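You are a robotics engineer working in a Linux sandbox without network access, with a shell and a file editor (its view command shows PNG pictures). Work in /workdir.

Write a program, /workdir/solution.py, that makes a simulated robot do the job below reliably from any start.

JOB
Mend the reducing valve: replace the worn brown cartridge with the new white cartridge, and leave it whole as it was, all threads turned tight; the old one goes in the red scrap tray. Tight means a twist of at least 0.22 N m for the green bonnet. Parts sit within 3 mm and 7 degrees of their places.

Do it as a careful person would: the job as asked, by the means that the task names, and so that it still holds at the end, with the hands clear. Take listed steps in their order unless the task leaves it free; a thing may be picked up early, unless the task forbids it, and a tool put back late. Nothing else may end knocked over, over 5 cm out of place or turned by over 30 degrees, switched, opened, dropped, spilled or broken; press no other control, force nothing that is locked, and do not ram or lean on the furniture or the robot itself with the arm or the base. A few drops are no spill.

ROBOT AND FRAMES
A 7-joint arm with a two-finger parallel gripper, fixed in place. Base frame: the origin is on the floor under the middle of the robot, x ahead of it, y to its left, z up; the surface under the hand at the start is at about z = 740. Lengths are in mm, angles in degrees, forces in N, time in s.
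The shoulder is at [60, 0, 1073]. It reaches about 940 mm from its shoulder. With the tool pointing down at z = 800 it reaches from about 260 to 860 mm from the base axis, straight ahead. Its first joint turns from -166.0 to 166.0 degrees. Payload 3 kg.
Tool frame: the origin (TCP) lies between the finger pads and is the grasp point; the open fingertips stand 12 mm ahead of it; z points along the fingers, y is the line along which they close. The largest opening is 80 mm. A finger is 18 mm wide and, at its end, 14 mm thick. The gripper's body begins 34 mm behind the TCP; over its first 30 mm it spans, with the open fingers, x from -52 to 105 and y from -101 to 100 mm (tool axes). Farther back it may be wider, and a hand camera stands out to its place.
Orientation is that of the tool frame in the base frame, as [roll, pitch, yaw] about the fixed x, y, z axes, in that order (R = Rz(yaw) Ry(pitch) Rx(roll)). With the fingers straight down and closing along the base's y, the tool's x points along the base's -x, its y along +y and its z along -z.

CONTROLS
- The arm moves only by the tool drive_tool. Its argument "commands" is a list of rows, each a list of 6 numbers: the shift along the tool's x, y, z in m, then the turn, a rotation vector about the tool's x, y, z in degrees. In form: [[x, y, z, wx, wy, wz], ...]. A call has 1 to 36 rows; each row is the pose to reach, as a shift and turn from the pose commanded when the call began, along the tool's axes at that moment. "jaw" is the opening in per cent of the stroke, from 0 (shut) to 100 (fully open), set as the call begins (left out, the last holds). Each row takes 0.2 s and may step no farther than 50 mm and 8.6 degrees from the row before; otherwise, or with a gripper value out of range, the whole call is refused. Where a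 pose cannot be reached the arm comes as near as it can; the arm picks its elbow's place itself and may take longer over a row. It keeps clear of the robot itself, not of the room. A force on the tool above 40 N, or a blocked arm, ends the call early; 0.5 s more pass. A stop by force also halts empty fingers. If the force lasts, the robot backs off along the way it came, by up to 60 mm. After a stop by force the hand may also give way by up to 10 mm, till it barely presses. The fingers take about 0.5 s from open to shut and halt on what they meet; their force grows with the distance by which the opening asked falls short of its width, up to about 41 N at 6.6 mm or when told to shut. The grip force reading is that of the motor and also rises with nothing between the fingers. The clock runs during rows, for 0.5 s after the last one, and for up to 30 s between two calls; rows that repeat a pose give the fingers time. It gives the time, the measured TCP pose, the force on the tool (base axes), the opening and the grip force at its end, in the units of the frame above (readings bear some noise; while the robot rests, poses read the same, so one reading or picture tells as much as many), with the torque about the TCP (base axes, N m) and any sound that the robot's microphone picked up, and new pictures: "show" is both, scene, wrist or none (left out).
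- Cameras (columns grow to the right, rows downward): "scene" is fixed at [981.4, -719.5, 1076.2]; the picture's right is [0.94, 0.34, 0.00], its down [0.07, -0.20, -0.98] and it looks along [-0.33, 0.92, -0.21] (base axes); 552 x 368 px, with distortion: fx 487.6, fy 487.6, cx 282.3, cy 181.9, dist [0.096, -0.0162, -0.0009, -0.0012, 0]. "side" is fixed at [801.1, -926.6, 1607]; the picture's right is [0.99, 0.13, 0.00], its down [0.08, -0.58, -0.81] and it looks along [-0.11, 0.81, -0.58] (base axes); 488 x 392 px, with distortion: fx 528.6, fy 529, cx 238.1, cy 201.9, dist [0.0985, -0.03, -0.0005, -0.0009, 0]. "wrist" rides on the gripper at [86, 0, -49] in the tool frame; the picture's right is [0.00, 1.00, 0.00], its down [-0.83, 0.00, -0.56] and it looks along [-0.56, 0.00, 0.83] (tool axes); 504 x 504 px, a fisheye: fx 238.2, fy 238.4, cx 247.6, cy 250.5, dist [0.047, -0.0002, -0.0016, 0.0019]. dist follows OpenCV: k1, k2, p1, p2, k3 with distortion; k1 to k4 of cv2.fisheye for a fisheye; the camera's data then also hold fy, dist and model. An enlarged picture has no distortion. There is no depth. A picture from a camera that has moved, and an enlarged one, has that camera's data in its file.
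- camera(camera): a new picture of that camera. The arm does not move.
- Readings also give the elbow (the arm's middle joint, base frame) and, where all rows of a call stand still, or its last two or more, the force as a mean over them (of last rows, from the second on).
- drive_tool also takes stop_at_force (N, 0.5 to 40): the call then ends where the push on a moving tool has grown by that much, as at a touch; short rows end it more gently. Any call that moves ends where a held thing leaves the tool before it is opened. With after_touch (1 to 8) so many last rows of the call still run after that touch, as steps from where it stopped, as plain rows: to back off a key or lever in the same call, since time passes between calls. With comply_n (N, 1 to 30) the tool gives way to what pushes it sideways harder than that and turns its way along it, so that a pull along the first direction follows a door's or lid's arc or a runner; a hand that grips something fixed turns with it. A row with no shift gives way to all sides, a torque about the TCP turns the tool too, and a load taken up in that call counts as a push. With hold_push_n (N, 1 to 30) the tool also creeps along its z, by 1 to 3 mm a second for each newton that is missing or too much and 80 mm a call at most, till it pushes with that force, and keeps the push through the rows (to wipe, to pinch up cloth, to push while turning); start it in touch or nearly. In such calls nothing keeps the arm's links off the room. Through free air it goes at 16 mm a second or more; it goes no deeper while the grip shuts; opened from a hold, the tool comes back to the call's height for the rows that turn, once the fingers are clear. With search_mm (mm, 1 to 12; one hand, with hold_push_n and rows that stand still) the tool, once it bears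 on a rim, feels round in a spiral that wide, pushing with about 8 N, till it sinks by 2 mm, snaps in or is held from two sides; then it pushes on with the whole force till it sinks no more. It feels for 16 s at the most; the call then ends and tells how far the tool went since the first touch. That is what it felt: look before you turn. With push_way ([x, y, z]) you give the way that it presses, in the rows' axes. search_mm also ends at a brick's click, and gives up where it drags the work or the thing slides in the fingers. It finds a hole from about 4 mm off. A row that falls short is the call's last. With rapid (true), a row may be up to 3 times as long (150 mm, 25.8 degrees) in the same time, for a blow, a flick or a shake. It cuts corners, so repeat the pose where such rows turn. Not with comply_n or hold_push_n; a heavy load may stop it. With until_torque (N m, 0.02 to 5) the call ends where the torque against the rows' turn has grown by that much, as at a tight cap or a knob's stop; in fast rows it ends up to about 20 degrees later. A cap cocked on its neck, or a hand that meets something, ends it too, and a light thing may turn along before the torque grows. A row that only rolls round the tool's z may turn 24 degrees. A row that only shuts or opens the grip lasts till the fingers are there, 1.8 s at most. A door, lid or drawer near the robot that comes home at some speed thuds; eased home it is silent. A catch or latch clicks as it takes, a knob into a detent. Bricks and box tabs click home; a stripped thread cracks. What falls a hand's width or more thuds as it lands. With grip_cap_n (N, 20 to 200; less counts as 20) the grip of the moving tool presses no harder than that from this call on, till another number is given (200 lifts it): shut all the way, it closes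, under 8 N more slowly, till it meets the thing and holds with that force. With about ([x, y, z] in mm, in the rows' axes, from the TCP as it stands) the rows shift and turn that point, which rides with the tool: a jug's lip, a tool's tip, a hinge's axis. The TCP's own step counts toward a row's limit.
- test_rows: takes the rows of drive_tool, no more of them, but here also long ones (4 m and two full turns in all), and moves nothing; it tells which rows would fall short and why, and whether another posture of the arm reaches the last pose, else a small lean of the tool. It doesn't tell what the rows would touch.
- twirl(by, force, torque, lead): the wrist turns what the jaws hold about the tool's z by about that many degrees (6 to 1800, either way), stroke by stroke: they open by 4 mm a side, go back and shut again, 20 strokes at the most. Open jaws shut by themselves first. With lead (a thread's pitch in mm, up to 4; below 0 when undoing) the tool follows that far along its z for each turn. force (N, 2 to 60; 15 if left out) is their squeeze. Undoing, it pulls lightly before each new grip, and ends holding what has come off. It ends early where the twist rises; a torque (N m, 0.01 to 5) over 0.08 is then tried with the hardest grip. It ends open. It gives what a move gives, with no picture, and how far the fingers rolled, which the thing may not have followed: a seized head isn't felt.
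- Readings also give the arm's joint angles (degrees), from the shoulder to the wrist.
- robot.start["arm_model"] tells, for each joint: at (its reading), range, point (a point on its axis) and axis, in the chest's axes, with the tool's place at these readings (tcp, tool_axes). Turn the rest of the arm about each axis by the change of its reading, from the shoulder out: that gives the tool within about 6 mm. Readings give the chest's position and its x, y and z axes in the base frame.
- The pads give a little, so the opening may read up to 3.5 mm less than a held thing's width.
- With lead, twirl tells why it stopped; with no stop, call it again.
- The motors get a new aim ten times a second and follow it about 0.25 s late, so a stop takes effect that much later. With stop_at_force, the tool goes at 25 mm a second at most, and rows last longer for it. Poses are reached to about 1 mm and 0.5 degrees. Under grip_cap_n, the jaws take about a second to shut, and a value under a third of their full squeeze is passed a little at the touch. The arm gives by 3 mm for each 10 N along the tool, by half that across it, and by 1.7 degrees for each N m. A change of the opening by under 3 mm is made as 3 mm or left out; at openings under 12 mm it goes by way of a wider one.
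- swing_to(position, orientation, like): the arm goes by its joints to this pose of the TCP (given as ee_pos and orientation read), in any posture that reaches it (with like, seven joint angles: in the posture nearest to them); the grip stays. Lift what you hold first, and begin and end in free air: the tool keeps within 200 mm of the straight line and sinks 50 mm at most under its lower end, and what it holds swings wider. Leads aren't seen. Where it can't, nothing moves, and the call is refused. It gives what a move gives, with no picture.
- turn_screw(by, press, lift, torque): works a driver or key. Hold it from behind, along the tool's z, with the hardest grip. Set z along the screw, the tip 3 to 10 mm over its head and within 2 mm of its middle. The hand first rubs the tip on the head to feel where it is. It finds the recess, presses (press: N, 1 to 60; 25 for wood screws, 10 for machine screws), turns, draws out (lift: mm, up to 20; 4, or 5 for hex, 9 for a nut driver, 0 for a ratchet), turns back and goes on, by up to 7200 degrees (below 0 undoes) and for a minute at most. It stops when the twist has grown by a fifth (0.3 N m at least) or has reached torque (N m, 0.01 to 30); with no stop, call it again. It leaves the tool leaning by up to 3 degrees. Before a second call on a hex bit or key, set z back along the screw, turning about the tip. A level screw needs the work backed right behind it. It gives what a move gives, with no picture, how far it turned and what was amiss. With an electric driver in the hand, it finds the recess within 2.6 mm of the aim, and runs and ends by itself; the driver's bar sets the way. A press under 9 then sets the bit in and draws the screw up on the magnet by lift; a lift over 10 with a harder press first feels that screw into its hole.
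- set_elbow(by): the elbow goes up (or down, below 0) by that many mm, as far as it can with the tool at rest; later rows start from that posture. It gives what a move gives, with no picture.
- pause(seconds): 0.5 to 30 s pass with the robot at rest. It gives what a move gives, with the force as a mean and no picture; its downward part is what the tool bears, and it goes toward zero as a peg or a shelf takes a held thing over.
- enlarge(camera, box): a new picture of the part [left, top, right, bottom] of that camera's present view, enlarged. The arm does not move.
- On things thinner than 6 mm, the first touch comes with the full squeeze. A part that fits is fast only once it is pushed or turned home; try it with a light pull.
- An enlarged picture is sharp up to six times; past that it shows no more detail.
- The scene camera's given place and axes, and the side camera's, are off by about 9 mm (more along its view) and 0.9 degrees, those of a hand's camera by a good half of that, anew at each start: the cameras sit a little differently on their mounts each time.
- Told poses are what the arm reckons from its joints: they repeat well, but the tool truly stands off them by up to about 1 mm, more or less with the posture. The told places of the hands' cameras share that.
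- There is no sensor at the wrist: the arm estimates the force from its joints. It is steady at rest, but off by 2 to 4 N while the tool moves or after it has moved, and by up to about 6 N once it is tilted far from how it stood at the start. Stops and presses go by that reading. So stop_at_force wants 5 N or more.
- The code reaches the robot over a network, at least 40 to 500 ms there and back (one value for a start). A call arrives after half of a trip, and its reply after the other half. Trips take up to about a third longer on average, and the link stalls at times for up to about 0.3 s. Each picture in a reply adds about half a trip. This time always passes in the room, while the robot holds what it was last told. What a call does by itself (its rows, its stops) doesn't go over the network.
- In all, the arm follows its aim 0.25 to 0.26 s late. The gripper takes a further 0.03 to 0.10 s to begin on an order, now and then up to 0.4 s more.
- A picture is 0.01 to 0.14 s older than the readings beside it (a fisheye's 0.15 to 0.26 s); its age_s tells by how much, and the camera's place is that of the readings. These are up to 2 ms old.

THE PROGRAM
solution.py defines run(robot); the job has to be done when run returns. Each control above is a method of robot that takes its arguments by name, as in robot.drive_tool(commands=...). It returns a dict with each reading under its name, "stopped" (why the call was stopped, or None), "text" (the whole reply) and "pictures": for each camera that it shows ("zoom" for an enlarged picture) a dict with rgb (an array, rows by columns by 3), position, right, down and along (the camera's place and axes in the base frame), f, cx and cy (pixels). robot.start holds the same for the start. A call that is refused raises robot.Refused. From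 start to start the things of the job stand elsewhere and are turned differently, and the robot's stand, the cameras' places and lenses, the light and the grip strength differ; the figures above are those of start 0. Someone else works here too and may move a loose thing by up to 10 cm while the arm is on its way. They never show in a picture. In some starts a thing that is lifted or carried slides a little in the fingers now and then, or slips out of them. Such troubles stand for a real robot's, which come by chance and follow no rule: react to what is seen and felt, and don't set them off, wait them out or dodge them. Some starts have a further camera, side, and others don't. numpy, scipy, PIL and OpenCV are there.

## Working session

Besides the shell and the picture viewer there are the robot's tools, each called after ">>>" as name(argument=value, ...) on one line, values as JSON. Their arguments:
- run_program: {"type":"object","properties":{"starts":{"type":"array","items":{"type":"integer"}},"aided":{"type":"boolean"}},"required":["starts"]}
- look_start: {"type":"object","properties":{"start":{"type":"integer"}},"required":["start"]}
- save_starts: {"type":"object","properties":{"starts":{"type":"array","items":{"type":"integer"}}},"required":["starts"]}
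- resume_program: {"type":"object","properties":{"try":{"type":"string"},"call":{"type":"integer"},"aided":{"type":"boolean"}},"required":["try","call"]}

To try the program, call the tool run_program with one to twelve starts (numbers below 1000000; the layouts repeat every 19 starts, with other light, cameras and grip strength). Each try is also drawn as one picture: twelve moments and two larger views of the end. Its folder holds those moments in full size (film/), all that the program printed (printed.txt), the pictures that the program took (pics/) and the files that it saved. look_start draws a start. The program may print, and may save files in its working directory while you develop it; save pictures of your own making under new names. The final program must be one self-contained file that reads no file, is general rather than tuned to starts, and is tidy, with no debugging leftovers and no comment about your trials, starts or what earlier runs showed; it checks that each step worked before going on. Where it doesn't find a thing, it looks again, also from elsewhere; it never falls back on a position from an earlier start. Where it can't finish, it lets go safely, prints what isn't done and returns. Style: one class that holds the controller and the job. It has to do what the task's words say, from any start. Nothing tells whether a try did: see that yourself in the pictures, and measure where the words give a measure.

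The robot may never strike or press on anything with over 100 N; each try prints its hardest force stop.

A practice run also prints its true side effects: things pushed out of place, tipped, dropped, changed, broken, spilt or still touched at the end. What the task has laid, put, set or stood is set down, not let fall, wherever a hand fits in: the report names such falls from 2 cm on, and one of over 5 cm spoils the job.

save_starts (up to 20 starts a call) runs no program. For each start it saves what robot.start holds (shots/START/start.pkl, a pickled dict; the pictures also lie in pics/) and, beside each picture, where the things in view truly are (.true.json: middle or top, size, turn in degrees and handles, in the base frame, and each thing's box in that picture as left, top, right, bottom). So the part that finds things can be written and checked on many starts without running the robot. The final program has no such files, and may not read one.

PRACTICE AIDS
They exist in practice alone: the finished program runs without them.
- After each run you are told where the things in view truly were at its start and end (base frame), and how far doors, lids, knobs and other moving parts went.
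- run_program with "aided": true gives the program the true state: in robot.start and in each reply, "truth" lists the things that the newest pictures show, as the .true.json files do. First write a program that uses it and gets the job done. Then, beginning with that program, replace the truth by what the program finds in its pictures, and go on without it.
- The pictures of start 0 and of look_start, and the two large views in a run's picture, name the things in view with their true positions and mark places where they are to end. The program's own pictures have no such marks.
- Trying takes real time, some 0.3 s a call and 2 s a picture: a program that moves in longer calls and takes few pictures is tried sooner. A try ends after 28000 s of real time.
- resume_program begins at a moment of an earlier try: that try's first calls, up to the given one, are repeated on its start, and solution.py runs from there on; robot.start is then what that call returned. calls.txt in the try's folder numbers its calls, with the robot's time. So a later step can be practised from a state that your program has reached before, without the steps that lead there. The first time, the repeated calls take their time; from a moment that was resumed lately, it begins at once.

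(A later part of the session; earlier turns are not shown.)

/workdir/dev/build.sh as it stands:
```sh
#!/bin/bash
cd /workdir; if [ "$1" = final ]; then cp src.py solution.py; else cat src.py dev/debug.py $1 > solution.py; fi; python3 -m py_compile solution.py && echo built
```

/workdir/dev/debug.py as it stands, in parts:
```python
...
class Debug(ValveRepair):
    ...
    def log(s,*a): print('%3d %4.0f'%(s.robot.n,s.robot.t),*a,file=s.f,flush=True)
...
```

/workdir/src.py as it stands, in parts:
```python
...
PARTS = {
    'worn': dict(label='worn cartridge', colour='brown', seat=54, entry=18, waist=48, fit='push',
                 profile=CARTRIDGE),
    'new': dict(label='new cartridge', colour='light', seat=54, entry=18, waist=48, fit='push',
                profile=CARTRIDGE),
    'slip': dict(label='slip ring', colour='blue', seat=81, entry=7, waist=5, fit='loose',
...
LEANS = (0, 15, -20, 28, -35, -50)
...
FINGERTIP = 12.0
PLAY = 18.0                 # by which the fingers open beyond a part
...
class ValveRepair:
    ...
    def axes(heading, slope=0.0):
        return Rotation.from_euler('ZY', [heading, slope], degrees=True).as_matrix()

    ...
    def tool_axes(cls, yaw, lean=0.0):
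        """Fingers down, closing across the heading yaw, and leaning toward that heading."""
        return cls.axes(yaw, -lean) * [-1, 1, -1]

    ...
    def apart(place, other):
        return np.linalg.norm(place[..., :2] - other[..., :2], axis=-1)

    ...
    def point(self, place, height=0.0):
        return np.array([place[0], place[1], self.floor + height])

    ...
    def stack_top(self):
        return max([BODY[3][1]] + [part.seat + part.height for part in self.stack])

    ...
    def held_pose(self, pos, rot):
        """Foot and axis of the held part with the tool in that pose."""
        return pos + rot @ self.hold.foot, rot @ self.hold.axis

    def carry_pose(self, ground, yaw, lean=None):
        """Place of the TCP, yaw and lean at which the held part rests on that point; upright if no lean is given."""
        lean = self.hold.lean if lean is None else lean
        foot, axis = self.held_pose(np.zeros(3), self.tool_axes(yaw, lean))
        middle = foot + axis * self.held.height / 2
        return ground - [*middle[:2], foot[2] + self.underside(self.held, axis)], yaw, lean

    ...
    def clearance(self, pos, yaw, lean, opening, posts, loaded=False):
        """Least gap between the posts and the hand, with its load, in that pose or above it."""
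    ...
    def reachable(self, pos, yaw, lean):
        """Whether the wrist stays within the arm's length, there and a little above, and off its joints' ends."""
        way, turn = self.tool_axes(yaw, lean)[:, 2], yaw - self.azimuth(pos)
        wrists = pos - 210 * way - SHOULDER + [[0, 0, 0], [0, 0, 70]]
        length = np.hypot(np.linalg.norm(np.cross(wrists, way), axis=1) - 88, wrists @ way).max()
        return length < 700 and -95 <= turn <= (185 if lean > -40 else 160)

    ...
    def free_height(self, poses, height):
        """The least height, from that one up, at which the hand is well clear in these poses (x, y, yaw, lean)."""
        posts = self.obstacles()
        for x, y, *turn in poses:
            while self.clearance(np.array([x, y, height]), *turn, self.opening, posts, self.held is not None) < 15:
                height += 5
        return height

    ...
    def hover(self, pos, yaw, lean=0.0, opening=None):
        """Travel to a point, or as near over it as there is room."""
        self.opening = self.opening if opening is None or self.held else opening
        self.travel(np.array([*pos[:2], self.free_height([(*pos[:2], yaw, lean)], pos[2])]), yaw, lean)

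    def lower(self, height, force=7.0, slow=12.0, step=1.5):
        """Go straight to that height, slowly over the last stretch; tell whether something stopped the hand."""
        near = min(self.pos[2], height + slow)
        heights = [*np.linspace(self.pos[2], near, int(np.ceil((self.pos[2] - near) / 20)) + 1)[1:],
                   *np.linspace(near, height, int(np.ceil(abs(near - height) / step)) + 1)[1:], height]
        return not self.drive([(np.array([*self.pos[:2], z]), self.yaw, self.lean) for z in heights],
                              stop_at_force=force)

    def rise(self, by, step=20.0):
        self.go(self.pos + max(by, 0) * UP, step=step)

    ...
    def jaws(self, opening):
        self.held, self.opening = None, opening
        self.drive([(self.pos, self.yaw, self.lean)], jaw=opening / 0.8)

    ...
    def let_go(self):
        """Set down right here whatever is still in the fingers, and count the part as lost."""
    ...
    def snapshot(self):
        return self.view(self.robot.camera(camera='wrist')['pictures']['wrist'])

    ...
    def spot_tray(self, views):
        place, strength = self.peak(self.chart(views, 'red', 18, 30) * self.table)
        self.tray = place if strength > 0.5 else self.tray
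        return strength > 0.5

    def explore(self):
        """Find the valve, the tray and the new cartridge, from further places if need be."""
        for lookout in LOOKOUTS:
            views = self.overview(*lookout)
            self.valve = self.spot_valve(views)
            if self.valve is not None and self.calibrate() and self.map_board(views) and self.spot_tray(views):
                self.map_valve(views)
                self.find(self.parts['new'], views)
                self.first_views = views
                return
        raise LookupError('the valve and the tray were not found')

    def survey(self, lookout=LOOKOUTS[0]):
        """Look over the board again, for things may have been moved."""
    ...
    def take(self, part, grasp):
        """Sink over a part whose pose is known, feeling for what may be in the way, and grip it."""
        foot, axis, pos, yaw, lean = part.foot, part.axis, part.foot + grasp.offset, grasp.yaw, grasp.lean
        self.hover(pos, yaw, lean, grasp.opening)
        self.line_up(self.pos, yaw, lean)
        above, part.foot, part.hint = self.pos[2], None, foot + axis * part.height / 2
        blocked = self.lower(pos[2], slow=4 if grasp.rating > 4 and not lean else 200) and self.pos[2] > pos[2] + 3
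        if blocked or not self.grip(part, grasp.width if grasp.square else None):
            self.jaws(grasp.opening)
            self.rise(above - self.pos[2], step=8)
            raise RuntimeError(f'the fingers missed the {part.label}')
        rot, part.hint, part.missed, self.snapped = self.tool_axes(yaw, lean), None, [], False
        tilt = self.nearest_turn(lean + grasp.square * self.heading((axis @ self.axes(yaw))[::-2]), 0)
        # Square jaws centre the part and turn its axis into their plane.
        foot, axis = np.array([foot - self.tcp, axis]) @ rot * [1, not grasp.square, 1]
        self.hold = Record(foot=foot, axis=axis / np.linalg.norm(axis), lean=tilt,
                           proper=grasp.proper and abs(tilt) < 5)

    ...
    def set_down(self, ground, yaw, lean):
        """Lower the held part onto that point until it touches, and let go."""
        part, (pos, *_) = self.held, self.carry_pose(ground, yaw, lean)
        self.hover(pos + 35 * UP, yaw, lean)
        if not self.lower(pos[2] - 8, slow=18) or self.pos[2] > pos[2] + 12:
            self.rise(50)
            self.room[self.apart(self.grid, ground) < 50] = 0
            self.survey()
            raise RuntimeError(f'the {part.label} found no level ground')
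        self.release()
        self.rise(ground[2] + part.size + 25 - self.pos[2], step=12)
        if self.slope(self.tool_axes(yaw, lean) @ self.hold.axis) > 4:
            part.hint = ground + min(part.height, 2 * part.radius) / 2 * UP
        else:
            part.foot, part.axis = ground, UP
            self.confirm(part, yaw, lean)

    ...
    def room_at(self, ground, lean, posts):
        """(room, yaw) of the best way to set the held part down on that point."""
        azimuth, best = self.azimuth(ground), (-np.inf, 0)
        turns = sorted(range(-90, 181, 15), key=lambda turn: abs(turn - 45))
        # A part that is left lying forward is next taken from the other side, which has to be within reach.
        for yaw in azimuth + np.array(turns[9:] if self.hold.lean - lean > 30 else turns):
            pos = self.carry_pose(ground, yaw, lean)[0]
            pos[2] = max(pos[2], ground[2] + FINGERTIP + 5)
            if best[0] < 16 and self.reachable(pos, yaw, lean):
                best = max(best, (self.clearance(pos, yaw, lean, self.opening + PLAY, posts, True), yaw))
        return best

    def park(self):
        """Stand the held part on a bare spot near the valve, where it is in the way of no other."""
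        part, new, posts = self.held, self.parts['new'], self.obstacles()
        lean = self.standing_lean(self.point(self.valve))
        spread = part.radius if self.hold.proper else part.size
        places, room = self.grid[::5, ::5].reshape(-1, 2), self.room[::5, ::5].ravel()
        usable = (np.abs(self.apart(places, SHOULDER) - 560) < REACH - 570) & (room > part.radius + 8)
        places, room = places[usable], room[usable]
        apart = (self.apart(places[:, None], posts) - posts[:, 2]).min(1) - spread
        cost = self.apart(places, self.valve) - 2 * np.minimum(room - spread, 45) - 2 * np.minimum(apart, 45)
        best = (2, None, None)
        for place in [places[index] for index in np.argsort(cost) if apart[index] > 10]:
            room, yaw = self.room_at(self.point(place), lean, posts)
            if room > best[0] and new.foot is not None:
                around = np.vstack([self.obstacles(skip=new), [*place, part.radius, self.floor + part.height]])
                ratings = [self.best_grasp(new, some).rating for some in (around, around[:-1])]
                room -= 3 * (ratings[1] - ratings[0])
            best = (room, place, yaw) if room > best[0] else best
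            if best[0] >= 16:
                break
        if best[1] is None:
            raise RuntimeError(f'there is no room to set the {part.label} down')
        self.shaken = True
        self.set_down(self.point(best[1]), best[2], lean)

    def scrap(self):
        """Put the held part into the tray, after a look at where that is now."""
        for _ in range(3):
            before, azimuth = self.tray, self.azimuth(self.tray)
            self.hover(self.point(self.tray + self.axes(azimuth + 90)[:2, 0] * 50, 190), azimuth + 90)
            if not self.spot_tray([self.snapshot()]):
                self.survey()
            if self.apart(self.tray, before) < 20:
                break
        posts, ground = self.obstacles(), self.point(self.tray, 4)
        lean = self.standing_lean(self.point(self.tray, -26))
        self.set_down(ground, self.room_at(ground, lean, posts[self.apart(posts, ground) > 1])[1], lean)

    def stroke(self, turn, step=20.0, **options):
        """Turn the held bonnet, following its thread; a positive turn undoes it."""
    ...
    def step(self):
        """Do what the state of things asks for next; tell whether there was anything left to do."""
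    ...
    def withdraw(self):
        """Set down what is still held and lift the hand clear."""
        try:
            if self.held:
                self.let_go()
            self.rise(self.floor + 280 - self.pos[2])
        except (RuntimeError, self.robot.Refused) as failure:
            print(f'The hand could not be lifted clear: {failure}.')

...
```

```bash
cd /workdir && grep -v "locate body\|MEASURE\|stroke\|grip bonnet\|until_torque" runs/029_start47/log.txt | sed -E 's/ q \[.*//; s/ +/ /g' | awk '$1>150 && $1<260' | cut -c1-170 | head -60
```

```text
153 355 grip spring True 23.1 44.9 F [0.7, -0.8, 2.5] off [-0.1 0.1 -0.4]
153 355 holds [ 0.1 -0. 28.6] [ 0. 0. -1.] lean 0 True
155 360 PARK
155 360 SET_DOWN [750. 137.5 748.7] 56.3 0.0
157 368 drive {'stop_at_force': 7.0} 15 [750.7, 137.4, 777.2] [-180.0, 0.1, -123.7] F [-0.3, -0.3, -0.1] M [0.12, -0.01, -0.03] gap 23.5 44.7 in row 12: the force on the 
161 372 locate spring 1 [750.9 136.8 748.7] shift [ 0.9 -0.7 -0. ] score 0.47 true [751. 137. 749.] tilt 0 ERR [-0.1 -0.2 -0.3]
161 372 PULL_OFF slip
163 376 PICK slip
163 376 take slip [564.5 172.1 843.2] rating 12.0 room 12.0 yaw 64 lean 0 w 43.8 open 64 sq 1 pr 1
167 382 grip slip True 42.8 44.7 F [0.1, 0.0, -0.5] off [-0.2 -0.4 -0.2]
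167 382 holds [-0.4 -0. 13.3] [ 0. 0. -1.] lean 0 True
169 387 PARK
169 387 SET_DOWN [650. 0. 748.7] 75.0 0.0
171 395 drive {'stop_at_force': 7.0} 15 [650.4, -1.0, 761.8] [-179.9, 0.0, -105.0] F [0.5, -0.7, 0.2] M [0.14, 0.11, -0.13] gap 42.8 44.8 in row 12: the force on the tool
175 400 locate slip 1 [650.4 -1.6 748.7] shift [ 0.4 -1.6 0. ] score 0.76 true [651. -1. 749.] tilt 0 ERR [-0.6 -0.6 -0.3]
175 400 PULL_OFF worn
177 404 PICK worn
177 404 take worn [564.5 172.1 850.7] rating 12.0 room 12.0 yaw 64 lean 0 w 13.0 open 33 sq 1 pr 1
181 410 grip worn True 12.6 45.1 F [0.2, -0.4, 1.7] off [-0. -0.2 0.6]
181 410 holds [-0.2 0. 48.6] [ 0. 0. -1.] lean 0 True
183 416 SCRAP
185 420 SET_DOWN [435. 412.5 752.7] 92.7 0.0
187 427 drive {'stop_at_force': 7.0} 15 [435.2, 412.7, 807.3] [-179.9, 0.1, -87.0] F [0.0, -0.8, 0.1] M [0.03, 0.09, -0.11] gap 12.6 45.1 in row 8: the force on the tool 
191 431 locate worn 1 [435. 412.6 752.7] shift [-0. 0.1 0. ] score 0.75 true [435. 413. 753.] tilt 0 ERR [-0. -0.4 -0.3]
191 431 PICK new
193 436 locate new 1 [807.1 -7.2 748.7] shift [-0.1 -0.3 -0. ] score 0.81 true [808. -6. 749.] tilt 0 ERR [-0.9 -1.2 -0.3]
193 436 take new [807.1 -7.2 796.7] rating 12.0 room 12.0 yaw 44 lean 0 w 13.0 open 33 sq 1 pr 1
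198 444 grip new True 12.6 45.5 F [0.0, -1.3, 0.7] off [-0.2 0.1 0.4]
198 444 holds [-0. -0. 48.4] [ 0. 0. -1.] lean 0 True
199 446 SEAT new
202 450 hold new [-0. -0. 48.4] -> [-0. 0. 47.8] score 0.42 gap 12.6 true [565. 173. 842.] tilt 0 ERR [-1.1 -0.1 1.2]
205 456 drive {'stop_at_force': 25} 29 [564.6, 171.9, 872.1] [-179.9, 0.1, -116.0] F [-1.3, -0.3, 0.0] M [0.06, 0.01, -0.08] gap 12.6 45.4 in row 14: the force on the too
207 458 hold new [-0. 0. 47.8] -> [-0. 0. 47.8] score 0.39 gap 12.6 true [565. 173. 842.] tilt 0 ERR [-1.2 -0.7 0.3]
210 464 drive {'stop_at_force': 25} 29 [564.9, 172.4, 872.2] [-179.9, 0.1, -116.0] F [-1.1, -0.4, 2.2] M [0.04, 0.1, -0.16] gap 12.6 45.0 in row 13: the force on the tool
212 467 hold new [-0. 0. 47.8] -> [-0. 0. 47.8] score 0.39 gap 12.6 true [565. 174. 841.] tilt 0 ERR [-1.1 -0.6 0.9]
215 476 drive {'stop_at_force': 25} 29 [564.9, 170.7, 850.7] [-179.9, 0.3, -116.4] F [1.2, 1.6, 0.9] M [0.05, 0.18, -0.12] gap 12.9 45.2 in row 29: the force on the tool 
216 477 FIND new
216 477 EXAMINE new [564.5 172.1 828.7]
222 486 pose new at [564.5 172.1 828.7] -> [564.9 171.1 803.1] slope 0 head 6 score 0.70 true [565. 172. 803.] tilt 0 ERR [-0. -0.9 0.1] cpu 0.5
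222 486 SECURE new
222 486 PRESS new
224 495 drive {'stop_at_force': 28} 21 [565.9, 172.6, 866.8] [-179.7, 0.1, -116.1] F [-2.1, -0.3, 3.9] M [0.04, 0.06, -0.12] gap 0.0 34.9 in row 17: the force on the tool
225 496 PICK slip
227 500 locate slip 1 [650.3 -1.8 748.7] shift [-0.1 -0.1 0. ] score 0.77 true [651. -1. 749.] tilt 0 ERR [-0.7 -0.8 -0.3]
227 500 take slip [650.3 -1.8 762.2] rating 12.0 room 12.0 yaw 45 lean 0 w 43.7 open 64 sq 1 pr 1
232 508 grip slip True 42.8 44.8 F [1.4, -0.4, 0.7] off [ 0.2 0.4 -0.3]
232 508 holds [ 0.4 -0. 13.2] [ 0. 0. -1.] lean 0 True
233 510 SEAT slip
236 513 hold slip [ 0.4 -0. 13.2] -> [ 0.4 0. 12.4] score 0.39 gap 42.8 true [565. 173. 871.] tilt 0 ERR [-1.1 -0.5 0.8]
238 520 drive {'stop_at_force': 7} 25 [565.4, 172.3, 842.7] [-180.0, 0.0, -116.2] F [-0.4, 0.3, 1.8] M [-0.05, -0.06, -0.09] gap 42.8 44.8 in row 22: the force on the too
239 521 FIND slip
239 521 EXAMINE slip [564.5 172.1 834.7]
245 530 pose slip at [564.5 172.1 834.7] -> [565.5 172.1 829.9] slope 1 head -148 score 0.64 true [566. 173. 830.] tilt 0 ERR [-0.6 -1. -0.4] cpu 0.3
245 530 SECURE slip
245 530 PICK spring
247 537 locate spring 1 [750.6 136.5 748.7] shift [-0.2 -0.3 -0. ] score 0.51 true [751. 137. 749.] tilt 0 ERR [-0.4 -0.5 -0.3]
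247 537 take spring [750.6 136.5 777.7] rating 12.0 room 12.0 yaw 56 lean 0 w 23.4 open 43 sq 1 pr 1
252 544 grip spring True 23.1 44.7 F [1.5, -0.4, 1.1] off [0.4 0.3 0.7]
252 544 holds [ 0.4 0. 29.7] [ 0. 0. -1.] lean 0 True
253 546 SEAT spring
```

```bash
cd /workdir && python3 - <<'E'
s=open('src.py').read()
def rep(a,b,n=1):
    global s
    assert s.count(a)==n,(a,s.count(a))
    s=s.replace(a,b)
rep('''        for x, y, *turn in poses:
            while self''','''        for x, y, *turn in poses:
            if self.held:
                height = max(height, self.carry_pose(self.point((x, y), 20), *turn)[0][2])
            while self''')
rep('''        self.hold = Record(foot=foot, axis=axis / np.linalg.norm(axis), lean=tilt,
''','''        self.hold = Record(foot=foot, axis=axis / np.linalg.norm(axis), lean=tilt, origin=(pos, yaw, lean),
''')
rep('''        if not self.lower(pos[2] - 8, slow=18) or self.pos[2] > pos[2] + 12:
            self.rise(50)
            self.room[self.apart(self.grid, ground) < 50] = 0
            self.survey()
''','''        if not self.lower(pos[2] - 18, slow=28) or self.pos[2] > pos[2] + 12:
            self.rise(50)
            self.room[self.apart(self.grid, ground) < 40] = 0
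''')
rep('''        azimuth, best = self.azimuth(ground), (-np.inf, 0)
        turns = sorted(range(-90, 181, 15), key=lambda turn: abs(turn - 45))
        # A part that is left lying forward is next taken from the other side, which has to be within reach.
        for yaw in azimuth + np.array(turns[9:] if self.hold.lean - lean > 30 else turns):
            pos = self.carry_pose(ground, yaw, lean)[0]
            pos[2] = max(pos[2], ground[2] + FINGERTIP + 5)
            if best[0] < 16 and self.reachable(pos, yaw, lean):
                best = max(best, (self.clearance(pos, yaw, lean, self.opening + PLAY, posts, True), yaw))
        return best
''','''        def room(yaw, lean, loaded):
            reached = self.reachable(pos, yaw, lean)
            return self.clearance(pos, yaw, lean, self.opening + PLAY, posts, loaded) if reached else -np.inf

        best, slope = (-np.inf, 0), self.hold.lean - lean
        for yaw in self.azimuth(ground) + np.array(sorted(range(-90, 181, 15), key=lambda turn: abs(turn - 45))):
            pos = self.carry_pose(ground, yaw, lean)[0]
            pos[2] = max(pos[2], ground[2] + FINGERTIP + 5)
            gap = room(yaw, lean, True)
            if gap > best[0] and abs(slope) > 25:   # left lying, it has to be taken again from the side of its top
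                gap = min(gap, max(3, *(room(yaw + turn, min(LEANS) if (slope > 0) == (turn == 0) else max(LEANS), False)
                                        for turn in (0, -180, 180))))
            best = (gap, yaw) if gap > best[0] else best
            if best[0] >= 16:
                break
        return best
''')
rep("spread = part.radius if self.hold.proper else part.size\n","spread = part.radius if self.hold.proper else part.size / 2 + 15\n")
rep('''        self.set_down(ground, self.room_at(ground, lean, posts[self.apart(posts, ground) > 1])[1], lean)
''','''        self.set_down(ground, self.room_at(ground, lean, posts[self.apart(posts, ground) > 1])[1], lean)
        self.look_at_tray()
''')
rep('''    def scrap(self):
        """Put the held part into the tray, after a look at where that is now."""
        for _ in range(3):
            before, azimuth = self.tray, self.azimuth(self.tray)
            self.hover(self.point(self.tray + self.axes(azimuth + 90)[:2, 0] * 50, 190), azimuth + 90)
            if not self.spot_tray([self.snapshot()]):
                self.survey()
            if self.apart(self.tray, before) < 20:
                break
''','''    def scrap(self):
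        """Put the held part into the tray, with a look at where that is before and after."""
        self.look_at_tray()
''')
rep('''    def explore(self):''','''    def look_at_tray(self):
        """Follow the tray if it has been moved."""
        for _ in range(3):
            before, yaw = self.tray, self.azimuth(self.tray) + 90
            self.hover(self.point(self.tray + self.axes(yaw)[:2, 0] * 50, 190), yaw)
            if not self.spot_tray([self.snapshot()]):
                self.survey()
            if self.apart(self.tray, before) < 20:
                return

    def explore(self):''')
rep('''        """Set down what is still held and lift the hand clear."""
        try:
            if self.held:
                self.let_go()
''','''        """Put what is still held back where it came from, and lift the hand clear."""
        try:
            if self.held:
                self.hover(*self.hold.origin)
                self.let_go()
''')
open('src.py','w').write(s)
E
cat > dev/y2.py <<'E'
class Drop(Debug):
    """Dev harness: lets each part fall once, at a random point of its carry."""
    def __init__(s,robot):
        super().__init__(robot); s.rng=np.random.default_rng(int(abs(np.sum(robot.start['joint angles']))*1000)+SEED); s.dropped=set(); s.infollow=False
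    def follow(s,*a,**k):
        s.infollow=True
        try: super().follow(*a,**k)
        finally: s.infollow=False
    def drive(s,poses,**k):
        p=s.held; r=s.rng
        if p and s.infollow and p.name not in s.dropped and len(poses)>5 and s.hold.proper and r.random()<len(poses)*RATE.get(p.name,RATE['*']):
            i=r.integers(1,len(poses)-1); pos,yaw,lean=poses[i]
            low=s.held_pose(pos,s.tool_axes(yaw,lean))[0][2]-s.floor
            if low>MINH and (s.apart(pos,s.valve)>3 or low>s.stack_top()+5):
                s.dropped.add(p.name); s.infollow=False; L=lean+r.uniform(-LEAN,LEAN)
                Debug.drive(s,poses[:i]+[(pos,yaw,(L+lean)/2),(pos,yaw,L)])
                s.log('DROP',p.name,pos,'foot %.0f d %.0f lean %.0f'%(low,s.apart(pos,s.valve),L))
                s.jaws(s.opening+10); s.held=p; s.reading['finger_gap']=0; s.let_go()
                raise RuntimeError('harness drop')
        return super().drive(poses,**k)
    def work(s):
        row=0
        for _ in range(400):
            try:
                if not s.step(): return
            except RuntimeError as e:
                row=0 if 'harness' in str(e) else row+1; s.shaken=True
                if row>9: raise
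JOB=Drop; SEED=0; LEAN=10; MINH=40; RATE={'*':1/45}
E
awk 'length>120{print FILENAME": "FNR": "length}' src.py; dev/build.sh dev/y2.py
```

```text
src.py: 992: 121
built
```

```bash
cd /workdir && python3 - <<'E'
s=open('src.py').read()
a='''                gap = min(gap, max(3, *(room(yaw + turn, min(LEANS) if (slope > 0) == (turn == 0) else max(LEANS), False)
                                        for turn in (0, -180, 180))))
'''
b='''                same, opposite = (min(LEANS), max(LEANS))[::1 if slope > 0 else -1]
                gap = min(gap, max(3, room(yaw, same), room(yaw - 180, opposite), room(yaw + 180, opposite)))
'''
assert a in s
s=s.replace(a,b).replace("def room(yaw, lean, loaded):","def room(yaw, lean, loaded=False):").replace("gap = room(yaw, lean, True)","gap = room(yaw, lean, loaded=True)")
open('src.py','w').write(s)
s=open('dev/y2.py').read()
s=s.replace("s.infollow=False\n    def follow","s.infollow=False; s.early={n:s.rng.random()<.5 for n in PARTS}\n    def follow")
s=s.replace("and s.hold.proper and","and s.hold.proper and (s.early[p.name] or p.name=='worn' or s.parts['worn'] not in s.stack) and").replace("1/45","1/30")
open('dev/y2.py','w').write(s)
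E
dev/build.sh dev/y2.py
```

```text
built
```

>>> run_program(starts=[49,50,51,52,53,54,55,56,57,58], aided=true)

```text
start 49: the program ran to its end; ended at 2770 s after 1069 calls; force stops 0; side effects: rv worn on the floor; rv cup on the floor; rv worn was dropped, not set down; picture: runs/030_start49/film.png
truly, at the start (base frame, mm): reducing valve body middle [712.0, 182.0, 788.0], turned -54.0 degrees; white cartridge middle [788.0, 286.0, 775.0], turned -149.0 degrees; yellow scale ring middle [712.0, 182.0, 898.0], turned -54.0 degrees; green bonnet middle [712.0, 182.0, 864.0], turned -54.0 degrees; red setting knob middle [712.0, 182.0, 913.0], turned -54.0 degrees; red scrap tray top [561.0, 439.0, 753.0], turned -47.0 degrees
truly, at the end (base frame, mm): reducing valve body middle [712.0, 182.0, 788.0], turned -54.0 degrees; white cartridge middle [788.0, 286.0, 775.0], turned -149.0 degrees; blue slip ring middle [663.0, 362.0, 754.0], turned 11.0 degrees; steel spring middle [547.0, 285.0, 767.0], turned -127.0 degrees; yellow scale ring middle [824.0, 24.0, 753.0], turned -128.0 degrees; green bonnet middle [401.0, 438.0, 798.0], turned -71.0 degrees; red setting knob middle [737.0, 350.0, 759.0], turned -27.0 degrees; worn brown cartridge middle [665.0, -745.0, 22.0], turned 36.0 degrees; red scrap tray top [560.0, 439.0, 753.0], turned -47.0 degrees
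Not done, as the worn cartridge was not found. Not yet in place: new cartridge, slip ring, spring, spring cup, bonnet, scale ring, setting knob.

start 50: the program ran to its end; ended at 1223 s after 572 calls; force stops 0; side effects: none; picture: runs/030_start50/film.png
truly, at the start (base frame, mm): reducing valve body middle [702.0, 194.0, 788.0], turned -75.0 degrees; white cartridge middle [803.0, -10.0, 775.0], turned 9.0 degrees; yellow scale ring middle [702.0, 194.0, 898.0], turned -75.0 degrees; green bonnet middle [702.0, 194.0, 864.0], turned -75.0 degrees; red setting knob middle [702.0, 194.0, 913.0], turned -75.0 degrees; red scrap tray top [474.0, 404.0, 753.0], turned -44.0 degrees
truly, at the end (base frame, mm): reducing valve body middle [702.0, 194.0, 788.0], turned -74.0 degrees; white cartridge middle [703.0, 195.0, 829.0], turned 137.0 degrees; yellow scale ring middle [702.0, 194.0, 898.0], turned -75.0 degrees; green bonnet middle [702.0, 194.0, 864.0], turned -141.0 degrees; red setting knob middle [702.0, 194.0, 913.0], turned -89.0 degrees; worn brown cartridge middle [475.0, 405.0, 779.0], turned -47.0 degrees; red scrap tray top [474.0, 404.0, 753.0], turned -44.0 degrees; grey kitting board middle [734.0, 284.0, 744.0], turned -44.0 degrees; leaflet middle [701.0, 538.0, 882.0], turned -44.0 degrees; red scrap tray middle [474.0, 404.0, 764.0], turned -44.0 degrees
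Done: the new cartridge is in, the valve is whole and tight, and the worn one is in the tray.

start 51: the program ran to its end; ended at 2688 s after 1195 calls; force stops 0; side effects: none; picture: runs/030_start51/film.png
truly, at the start (base frame, mm): reducing valve body middle [709.0, 205.0, 788.0], turned -53.0 degrees; white cartridge middle [853.0, 111.0, 775.0], turned 24.0 degrees; yellow scale ring middle [709.0, 205.0, 898.0], turned -53.0 degrees; green bonnet middle [709.0, 205.0, 864.0], turned -53.0 degrees; red setting knob middle [709.0, 205.0, 913.0], turned -53.0 degrees; red scrap tray top [491.0, 414.0, 753.0], turned -47.0 degrees
truly, at the end (base frame, mm): reducing valve body middle [709.0, 205.0, 788.0], turned -53.0 degrees; white cartridge middle [710.0, 205.0, 829.0], turned 7.0 degrees; blue slip ring middle [709.0, 205.0, 835.0], turned -51.0 degrees; steel spring middle [825.0, 35.0, 760.0], turned -88.0 degrees; brass spring cup middle [701.0, 25.0, 759.0], turned -68.0 degrees; yellow scale ring middle [661.0, 106.0, 753.0], turned -43.0 degrees; green bonnet middle [512.0, 251.0, 798.0], turned -119.0 degrees; red setting knob middle [574.0, 141.0, 759.0], turned -85.0 degrees; worn brown cartridge middle [488.0, 421.0, 779.0], turned 2.0 degrees; red scrap tray top [488.0, 418.0, 753.0], turned -46.0 degrees; grey kitting board middle [744.0, 281.0, 744.0], turned -47.0 degrees
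Not done, as the spring was not found. Not yet in place: spring, spring cup, bonnet, scale ring, setting knob.

start 52: the program ran to its end; ended at 1128 s after 524 calls; force stops 0; side effects: none; picture: runs/030_start52/film.png
truly, at the start (base frame, mm): reducing valve body middle [629.0, 142.0, 788.0], turned -41.0 degrees; white cartridge middle [836.0, 93.0, 775.0], turned -22.0 degrees; yellow scale ring middle [629.0, 142.0, 898.0], turned -41.0 degrees; green bonnet middle [629.0, 142.0, 864.0], turned -41.0 degrees; red setting knob middle [629.0, 142.0, 913.0], turned -41.0 degrees; red scrap tray top [470.0, 362.0, 753.0], turned -47.0 degrees
truly, at the end (base frame, mm): reducing valve body middle [629.0, 142.0, 788.0], turned -41.0 degrees; white cartridge middle [630.0, 142.0, 829.0], turned 40.0 degrees; yellow scale ring middle [629.0, 142.0, 898.0], turned -40.0 degrees; green bonnet middle [629.0, 142.0, 864.0], turned 26.0 degrees; red setting knob middle [629.0, 142.0, 913.0], turned -33.0 degrees; worn brown cartridge middle [470.0, 368.0, 779.0], turned 147.0 degrees; red scrap tray top [470.0, 362.0, 753.0], turned -47.0 degrees; grey kitting board middle [724.0, 232.0, 744.0], turned -47.0 degrees; red scrap tray middle [470.0, 362.0, 764.0], turned -47.0 degrees; leaflet middle [702.0, 486.0, 882.0], turned -47.0 degrees
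Done: the new cartridge is in, the valve is whole and tight, and the worn one is in the tray.

start 53: the program ran to its end; ended at 1060 s after 515 calls; force stops 0; side effects: none; picture: runs/030_start53/film.png
truly, at the start (base frame, mm): reducing valve body middle [632.0, 269.0, 788.0], turned -77.0 degrees; white cartridge middle [717.0, 26.0, 775.0], turned 51.0 degrees; yellow scale ring middle [632.0, 269.0, 898.0], turned -77.0 degrees; green bonnet middle [632.0, 269.0, 864.0], turned -77.0 degrees; red setting knob middle [632.0, 269.0, 913.0], turned -77.0 degrees; red scrap tray top [456.0, 418.0, 753.0], turned -44.0 degrees; red scrap tray middle [456.0, 418.0, 764.0], turned -44.0 degrees
truly, at the end (base frame, mm): reducing valve body middle [632.0, 269.0, 788.0], turned -77.0 degrees; white cartridge middle [633.0, 269.0, 829.0], turned 17.0 degrees; yellow scale ring middle [633.0, 270.0, 898.0], turned -77.0 degrees; green bonnet middle [632.0, 269.0, 864.0], turned -149.0 degrees; red setting knob middle [632.0, 269.0, 913.0], turned 133.0 degrees; worn brown cartridge middle [454.0, 419.0, 779.0], turned -56.0 degrees; red scrap tray top [456.0, 418.0, 753.0], turned -44.0 degrees; grey kitting board middle [716.0, 299.0, 744.0], turned -44.0 degrees; leaflet middle [682.0, 552.0, 882.0], turned -44.0 degrees; red scrap tray middle [456.0, 418.0, 764.0], turned -44.0 degrees
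Done: the new cartridge is in, the valve is whole and tight, and the worn one is in the tray.

start 54: the program ran to its end; ended at 1129 s after 458 calls; force stops 0; side effects: rv cartridge on the floor; picture: runs/030_start54/film.png
truly, at the start (base frame, mm): reducing valve body middle [667.0, 209.0, 788.0], turned -77.0 degrees; white cartridge middle [858.0, -73.0, 775.0], turned 75.0 degrees; yellow scale ring middle [667.0, 209.0, 898.0], turned -77.0 degrees; green bonnet middle [667.0, 209.0, 864.0], turned -77.0 degrees; red setting knob middle [667.0, 209.0, 913.0], turned -77.0 degrees; red scrap tray top [536.0, 390.0, 753.0], turned -48.0 degrees
truly, at the end (base frame, mm): reducing valve body middle [667.0, 209.0, 788.0], turned -77.0 degrees; white cartridge middle [351.0, 28.0, 22.0], turned -77.0 degrees; blue slip ring middle [463.0, 274.0, 754.0], turned -47.0 degrees; steel spring middle [787.0, 249.0, 767.0], turned -93.0 degrees; brass spring cup middle [812.0, 99.0, 759.0], turned -118.0 degrees; yellow scale ring middle [527.0, 236.0, 753.0], turned -174.0 degrees; green bonnet middle [751.0, 9.0, 798.0], turned 144.0 degrees; red setting knob middle [803.0, 183.0, 759.0], turned 37.0 degrees; worn brown cartridge middle [538.0, 389.0, 779.0], turned -27.0 degrees; red scrap tray top [536.0, 390.0, 753.0], turned -48.0 degrees; grey kitting board middle [787.0, 254.0, 744.0], turned -48.0 degrees; leaflet middle [771.0, 508.0, 882.0], turned -48.0 degrees
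Not done, as the new cartridge was not found. Not yet in place: new cartridge, slip ring, spring, spring cup, bonnet, scale ring, setting knob.

start 55: the program ran to its end; ended at 1033 s after 477 calls; force stops 0; side effects: rv worn was dropped, not set down; picture: runs/030_start55/film.png
truly, at the start (base frame, mm): reducing valve body middle [682.0, 154.0, 788.0], turned -36.0 degrees; white cartridge middle [830.0, 205.0, 775.0], turned 154.0 degrees; yellow scale ring middle [682.0, 154.0, 898.0], turned -36.0 degrees; green bonnet middle [682.0, 154.0, 864.0], turned -36.0 degrees; red setting knob middle [682.0, 154.0, 913.0], turned -36.0 degrees; red scrap tray top [532.0, 389.0, 753.0], turned -41.0 degrees
truly, at the end (base frame, mm): reducing valve body middle [682.0, 154.0, 788.0], turned -36.0 degrees; white cartridge middle [682.0, 154.0, 829.0], turned 137.0 degrees; yellow scale ring middle [682.0, 154.0, 898.0], turned -19.0 degrees; green bonnet middle [682.0, 154.0, 864.0], turned -102.0 degrees; red setting knob middle [682.0, 154.0, 913.0], turned -81.0 degrees; worn brown cartridge middle [541.0, 376.0, 775.0], turned 42.0 degrees; red scrap tray top [532.0, 387.0, 753.0], turned -42.0 degrees; grey kitting board middle [797.0, 281.0, 744.0], turned -41.0 degrees; red scrap tray middle [532.0, 387.0, 764.0], turned -42.0 degrees; leaflet middle [753.0, 533.0, 882.0], turned -41.0 degrees
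Done: the new cartridge is in, the valve is whole and tight, and the worn one is in the tray.

start 56: the program ran to its end; ended at 942 s after 410 calls; force stops 0; side effects: rv worn was dropped, not set down; picture: runs/030_start56/film.png
truly, at the start (base frame, mm): reducing valve body middle [658.0, 261.0, 788.0], turned -47.0 degrees; white cartridge middle [730.0, 55.0, 775.0], turned -173.0 degrees; yellow scale ring middle [658.0, 261.0, 898.0], turned -47.0 degrees; green bonnet middle [658.0, 261.0, 864.0], turned -47.0 degrees; red setting knob middle [658.0, 261.0, 913.0], turned -47.0 degrees; red scrap tray top [446.0, 481.0, 753.0], turned -49.0 degrees
truly, at the end (base frame, mm): reducing valve body middle [658.0, 261.0, 788.0], turned -47.0 degrees; white cartridge middle [658.0, 261.0, 829.0], turned -155.0 degrees; yellow scale ring middle [658.0, 262.0, 898.0], turned -33.0 degrees; green bonnet middle [658.0, 261.0, 864.0], turned -4.0 degrees; red setting knob middle [658.0, 261.0, 913.0], turned -47.0 degrees; worn brown cartridge middle [448.0, 486.0, 779.0], turned -124.0 degrees; red scrap tray top [449.0, 484.0, 753.0], turned -52.0 degrees; grey kitting board middle [694.0, 338.0, 744.0], turned -49.0 degrees; leaflet middle [684.0, 593.0, 882.0], turned -49.0 degrees; red scrap tray middle [449.0, 484.0, 764.0], turned -52.0 degrees
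Done: the new cartridge is in, the valve is whole and tight, and the worn one is in the tray.

start 57: the program ran to its end; ended at 884 s after 388 calls; force stops 0; side effects: rv spring on the floor; picture: runs/030_start57/film.png
truly, at the start (base frame, mm): reducing valve body middle [762.0, 156.0, 788.0], turned -39.0 degrees; white cartridge middle [910.0, -138.0, 775.0], turned -7.0 degrees; yellow scale ring middle [762.0, 156.0, 898.0], turned -39.0 degrees; green bonnet middle [762.0, 156.0, 864.0], turned -39.0 degrees; red setting knob middle [762.0, 156.0, 913.0], turned -39.0 degrees; red scrap tray top [547.0, 301.0, 753.0], turned -45.0 degrees; red scrap tray middle [547.0, 301.0, 764.0], turned -45.0 degrees
truly, at the end (base frame, mm): reducing valve body middle [762.0, 156.0, 788.0], turned -39.0 degrees; white cartridge middle [763.0, 156.0, 829.0], turned 60.0 degrees; blue slip ring middle [763.0, 157.0, 835.0], turned -77.0 degrees; brass spring cup middle [824.0, -26.0, 759.0], turned -54.0 degrees; yellow scale ring middle [738.0, 0.0, 753.0], turned -51.0 degrees; green bonnet middle [588.0, 124.0, 798.0], turned -109.0 degrees; red setting knob middle [663.0, 63.0, 759.0], turned -45.0 degrees; worn brown cartridge middle [548.0, 302.0, 779.0], turned -7.0 degrees; red scrap tray top [547.0, 301.0, 753.0], turned -45.0 degrees; grey kitting board middle [806.0, 178.0, 744.0], turned -45.0 degrees; leaflet middle [776.0, 432.0, 882.0], turned -45.0 degrees; red scrap tray middle [547.0, 301.0, 764.0], turned -45.0 degrees
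Not done, as the spring was not found. Not yet in place: spring, spring cup, bonnet, scale ring, setting knob.

start 58: the program ran to its end; ended at 834 s after 354 calls; force stops 0; side effects: none; picture: runs/030_start58/film.png
truly, at the start (base frame, mm): reducing valve body middle [755.0, 218.0, 788.0], turned -78.0 degrees; white cartridge middle [812.0, 1.0, 775.0], turned -155.0 degrees; yellow scale ring middle [755.0, 218.0, 898.0], turned -78.0 degrees; green bonnet middle [755.0, 218.0, 864.0], turned -78.0 degrees; red setting knob middle [755.0, 218.0, 913.0], turned -78.0 degrees; red scrap tray top [553.0, 427.0, 753.0], turned -45.0 degrees
truly, at the end (base frame, mm): reducing valve body middle [755.0, 218.0, 788.0], turned -78.0 degrees; white cartridge middle [1011.0, 173.0, 771.0], turned -122.0 degrees; blue slip ring middle [527.0, 287.0, 754.0], turned -108.0 degrees; steel spring middle [763.0, 49.0, 767.0], turned -46.0 degrees; brass spring cup middle [662.0, 125.0, 759.0], turned 178.0 degrees; yellow scale ring middle [599.0, 274.0, 753.0], turned -113.0 degrees; green bonnet middle [701.0, 400.0, 798.0], turned -137.0 degrees; red setting knob middle [624.0, 187.0, 759.0], turned -122.0 degrees; worn brown cartridge middle [552.0, 430.0, 779.0], turned 81.0 degrees; red scrap tray top [553.0, 427.0, 753.0], turned -45.0 degrees; grey kitting board middle [811.0, 302.0, 744.0], turned -45.0 degrees
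Not done, as the new cartridge was not found. Not yet in place: new cartridge, slip ring, spring, spring cup, bonnet, scale ring, setting knob.
```

```bash
cd /workdir && cat > dev/dd.py <<'E'
import sys,glob,re
# one line per drop: what, from where, how it landed, how many grasps/setbacks till the next drop
for f in sorted(sum([glob.glob(f'/workdir/runs/{a}*/log.txt') for a in sys.argv[1:]],[])):
    L=open(f).read().split('\n'); name=f.split('/')[-2][-7:]; cur=None; out=[]
    for l in L:
        m=re.search(r'DROP (\w+) .*(foot.*)',l) or re.search(r'in \w+ RuntimeError the (\w+).* (slipped)',l)
        if m and not (cur and m.group(2)=='slipped' and cur['t']==l.split()[0]):
            nm={'setting':'knob'}.get(m.group(1),m.group(1)); nm='cup' if 'spring cup' in l else nm
            cur=dict(t=l.split()[0],n=nm,s=m.group(2),ev=[]); out.append(cur); continue
        if not cur: continue
        m=re.search(r' pose (\w+) .*slope (\d+).*score ([\d.]+) (true \[(.*?)\] tilt (\d+))?',l)
        if m and m.group(1)==cur['n'] and len(cur['ev'])<14: cur['ev'].append(('%s°%s'%(m.group(2),m.group(3)[1:]))+('' if not m.group(6) or abs(int(m.group(6))-int(m.group(2)))<10 else '(T%s)'%m.group(6)))
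        m=re.search(r' take (\w+) .*rating ([-\d.]+).*lean (-?\d+)',l)
        if m and m.group(1)==cur['n'] and len(cur['ev'])<14 and float(m.group(2))<9: cur['ev'].append('G%s/%s'%(m.group(2),m.group(3)))
        m=re.search(r'!! in \w+ \w+ (?:the )?(.*)',l)
        if m and 'harness' not in l and 'slipped' not in l and len(cur['ev'])<16 and (not cur['ev'] or cur['ev'][-1]!='!'+m.group(1)): cur['ev'].append('!'+m.group(1))
    for c in out: print(name,c['t'],c['n'],c['s'],'|',' '.join(c['ev'])[:210])
E
python3 dev/dd.py 030_
```

```text
start49 54 scale foot 180 d 194 lean -6 | 0°.75
start49 102 bonnet foot 142 d 193 lean 3 | 121°.05(T89) 89°.50 G6.2/28
start49 149 cup foot 138 d 73 lean -10 | 101°.25(T135) 21°.25(T135) 0°.00(T135) 19°.28(T135) 87°.37(T135) 2°.16(T135) 0°.00(T135) 178°.35(T135) 12°.41(T135) 21°.16(T135) 90°.09(T135) !arm was stopped on its way 21°.24(T135) 0°.00(T135) !fingers missed
start49 926 slip foot 93 d 188 lean -3 | 1°.70
start49 943 worn foot 94 d 0 lean 9 | 8°.15(T71) 5°.12(T71) 0°.00(T71) 10°.15(T71) 118°.16(T71) 90°.16(T71) 4°.11(T71) 26°.06(T71) 11°.15(T71) 103°.09(T71) 111°.07(T71) 11°.13(T71) 132°.06(T71) 12°.15(T71) !worn cartridge was not found
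start50 140 cup foot 138 d 0 lean 0 | 0°.78
start50 171 spring foot 93 d 100 lean -1 | 3°.45
start50 237 new foot 72 d 285 lean 6 | 129°.13 123°.68 G-8.6/15 71°.64 G7.2/28
start50 303 new slipped | 128°.13 123°.68 G3.8/28 1°.54 0°.59
start50 503 scale foot 117 d 158 lean 3 | 1°.74 1°.66
start50 540 knob foot 183 d 135 lean -7 | 0°.71 0°.73
start51 34 knob foot 93 d 134 lean -9 | 0°.72
start51 54 scale slipped | 1°.74
start51 114 cup foot 47 d 181 lean 2 | 0°.71
start51 162 worn foot 94 d 211 lean 7 | 0°.66
start51 182 worn slipped | 164°.27(T0) 0°.68
start51 246 new foot 93 d 159 lean -0 | 0°.77 1°.71
start51 311 spring slipped | 81°.36 85°.32 0°.00(T90) 6°.18(T90) 87°.26 59°.24(T90) 53°.31(T90) 0°.00(T90) 37°.24(T90) 88°.21 57°.13(T90) 59°.34(T90) 0°.00(T90) 8°.24(T90) !spring is not at its place !fingers missed the spring
start52 47 scale foot 170 d 160 lean 0 | 0°.71
start52 96 bonnet slipped | 0°.64
start52 153 slip slipped | 1°.69
start52 168 worn foot 92 d 0 lean -6 | 11°.16(T71) 71°.76 G2.0/0 0°.68
start52 225 new slipped | 0°.76
start52 239 new foot 97 d 215 lean 6 | 71°.73 G0.9/28 71°.74 G7.2/28 0°.72 !spring cup is not at its place
start52 375 cup foot 137 d 209 lean -9 | 0°.73 0°.75
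start52 418 bonnet foot 152 d 0 lean 1 | 0°.56 0°.61
start52 511 knob foot 179 d 1 lean -7 | 0°.71
start53 34 knob foot 122 d 133 lean 4 | 0°.79
start53 52 scale foot 122 d 144 lean 1 | 0°.69
start53 114 cup foot 138 d 37 lean -5 | 107°.17(T135) 136°.57 G-24.4/-20 135°.63 G-1.8/0 135°.63 G0.8/15 135°.54 G1.7/28 0°.76
start53 231 slip foot 112 d 184 lean -0 | 1°.64
start53 272 new slipped | 71°.75 G4.9/15 0°.64 !slip ring is not at its place
start54 47 scale foot 122 d 146 lean 8 | 1°.77
start54 95 bonnet foot 152 d 24 lean -1 | 58°.14(T109) 109°.49 121°.15(T109) 60°.12(T109) 93°.18(T109) 90°.11(T109) G-5.2/-20 99°.54 G3.3/0 98°.50 98°.48 88°.11(T98) 4°.12(T98) 106°.11
start54 283 worn foot 88 d 0 lean 5 | 46°.69 G8.8/0
start54 332 new foot 97 d 60 lean -3 | 76°.18 23°.26(T71) 36°.05(T71) 128°.14(T71) 103°.03(T71) 132°.19(T71) 26°.25(T71) 104°.22(T71) 133°.15(T71) 108°.07(T71) 78°.17 150°.15(T71) 127°.22(T71) 135°.15(T71) !new cartridge was not found
start55 137 slip foot 122 d 99 lean 2 | 77°.12(T180) 0°.68(T180)
start55 170 worn foot 110 d 280 lean -7 | 71°.68
start55 258 spring foot 122 d 0 lean 2 | 3°.54
start55 365 scale foot 182 d 69 lean 6 | 79°.18(T180) 0°.81(T180) G6.2/-20 0°.58(T180)
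start55 430 knob foot 182 d 8 lean -7 | 0°.16 0°.76 0°.69
start56 92 bonnet foot 150 d 0 lean -0 | 0°.61
start56 122 cup foot 103 d 170 lean -3 | 0°.76
start56 171 worn foot 142 d 322 lean 6 | 121°.24(T62) 62°.66 G7.8/-35
start57 134 slip foot 122 d 185 lean 6 | 0°.65
start57 152 worn foot 142 d 307 lean 9 | 167°.13(T71) 71°.69 G3.7/15
start57 262 spring foot 122 d 67 lean -8 | 56°.28(T90) 0°.00(T90) 79°.31(T90) 2°.26(T90) 82°.31 86°.26 0°.00(T90) 42°.21(T90) 1°.26(T90) 90°.36 87°.29 0°.00(T90) 72°.29(T90) 1°.27(T90) !spring was not found
start58 107 cup foot 138 d 70 lean 1 | 1°.57 G-4.0/0 !fingers missed the spring cup 1°.57 G-9.9/0 !fingers missed the spring cup 0°.60 G-14.6/-20
start58 193 worn foot 94 d 0 lean 4 | 38°.54
start58 228 new foot 97 d 11 lean 8 | 7°.15(T71) 136°.24(T71) 72°.23 1°.14(T71) 23°.26(T71) 110°.14(T71) 2°.13(T71) 101°.17(T71) 2°.12(T71) 61°.06(T71) 89°.22(T71) 6°.14(T71) 120°.15(T71) 1°.13(T71) !new cartridge was not found
```

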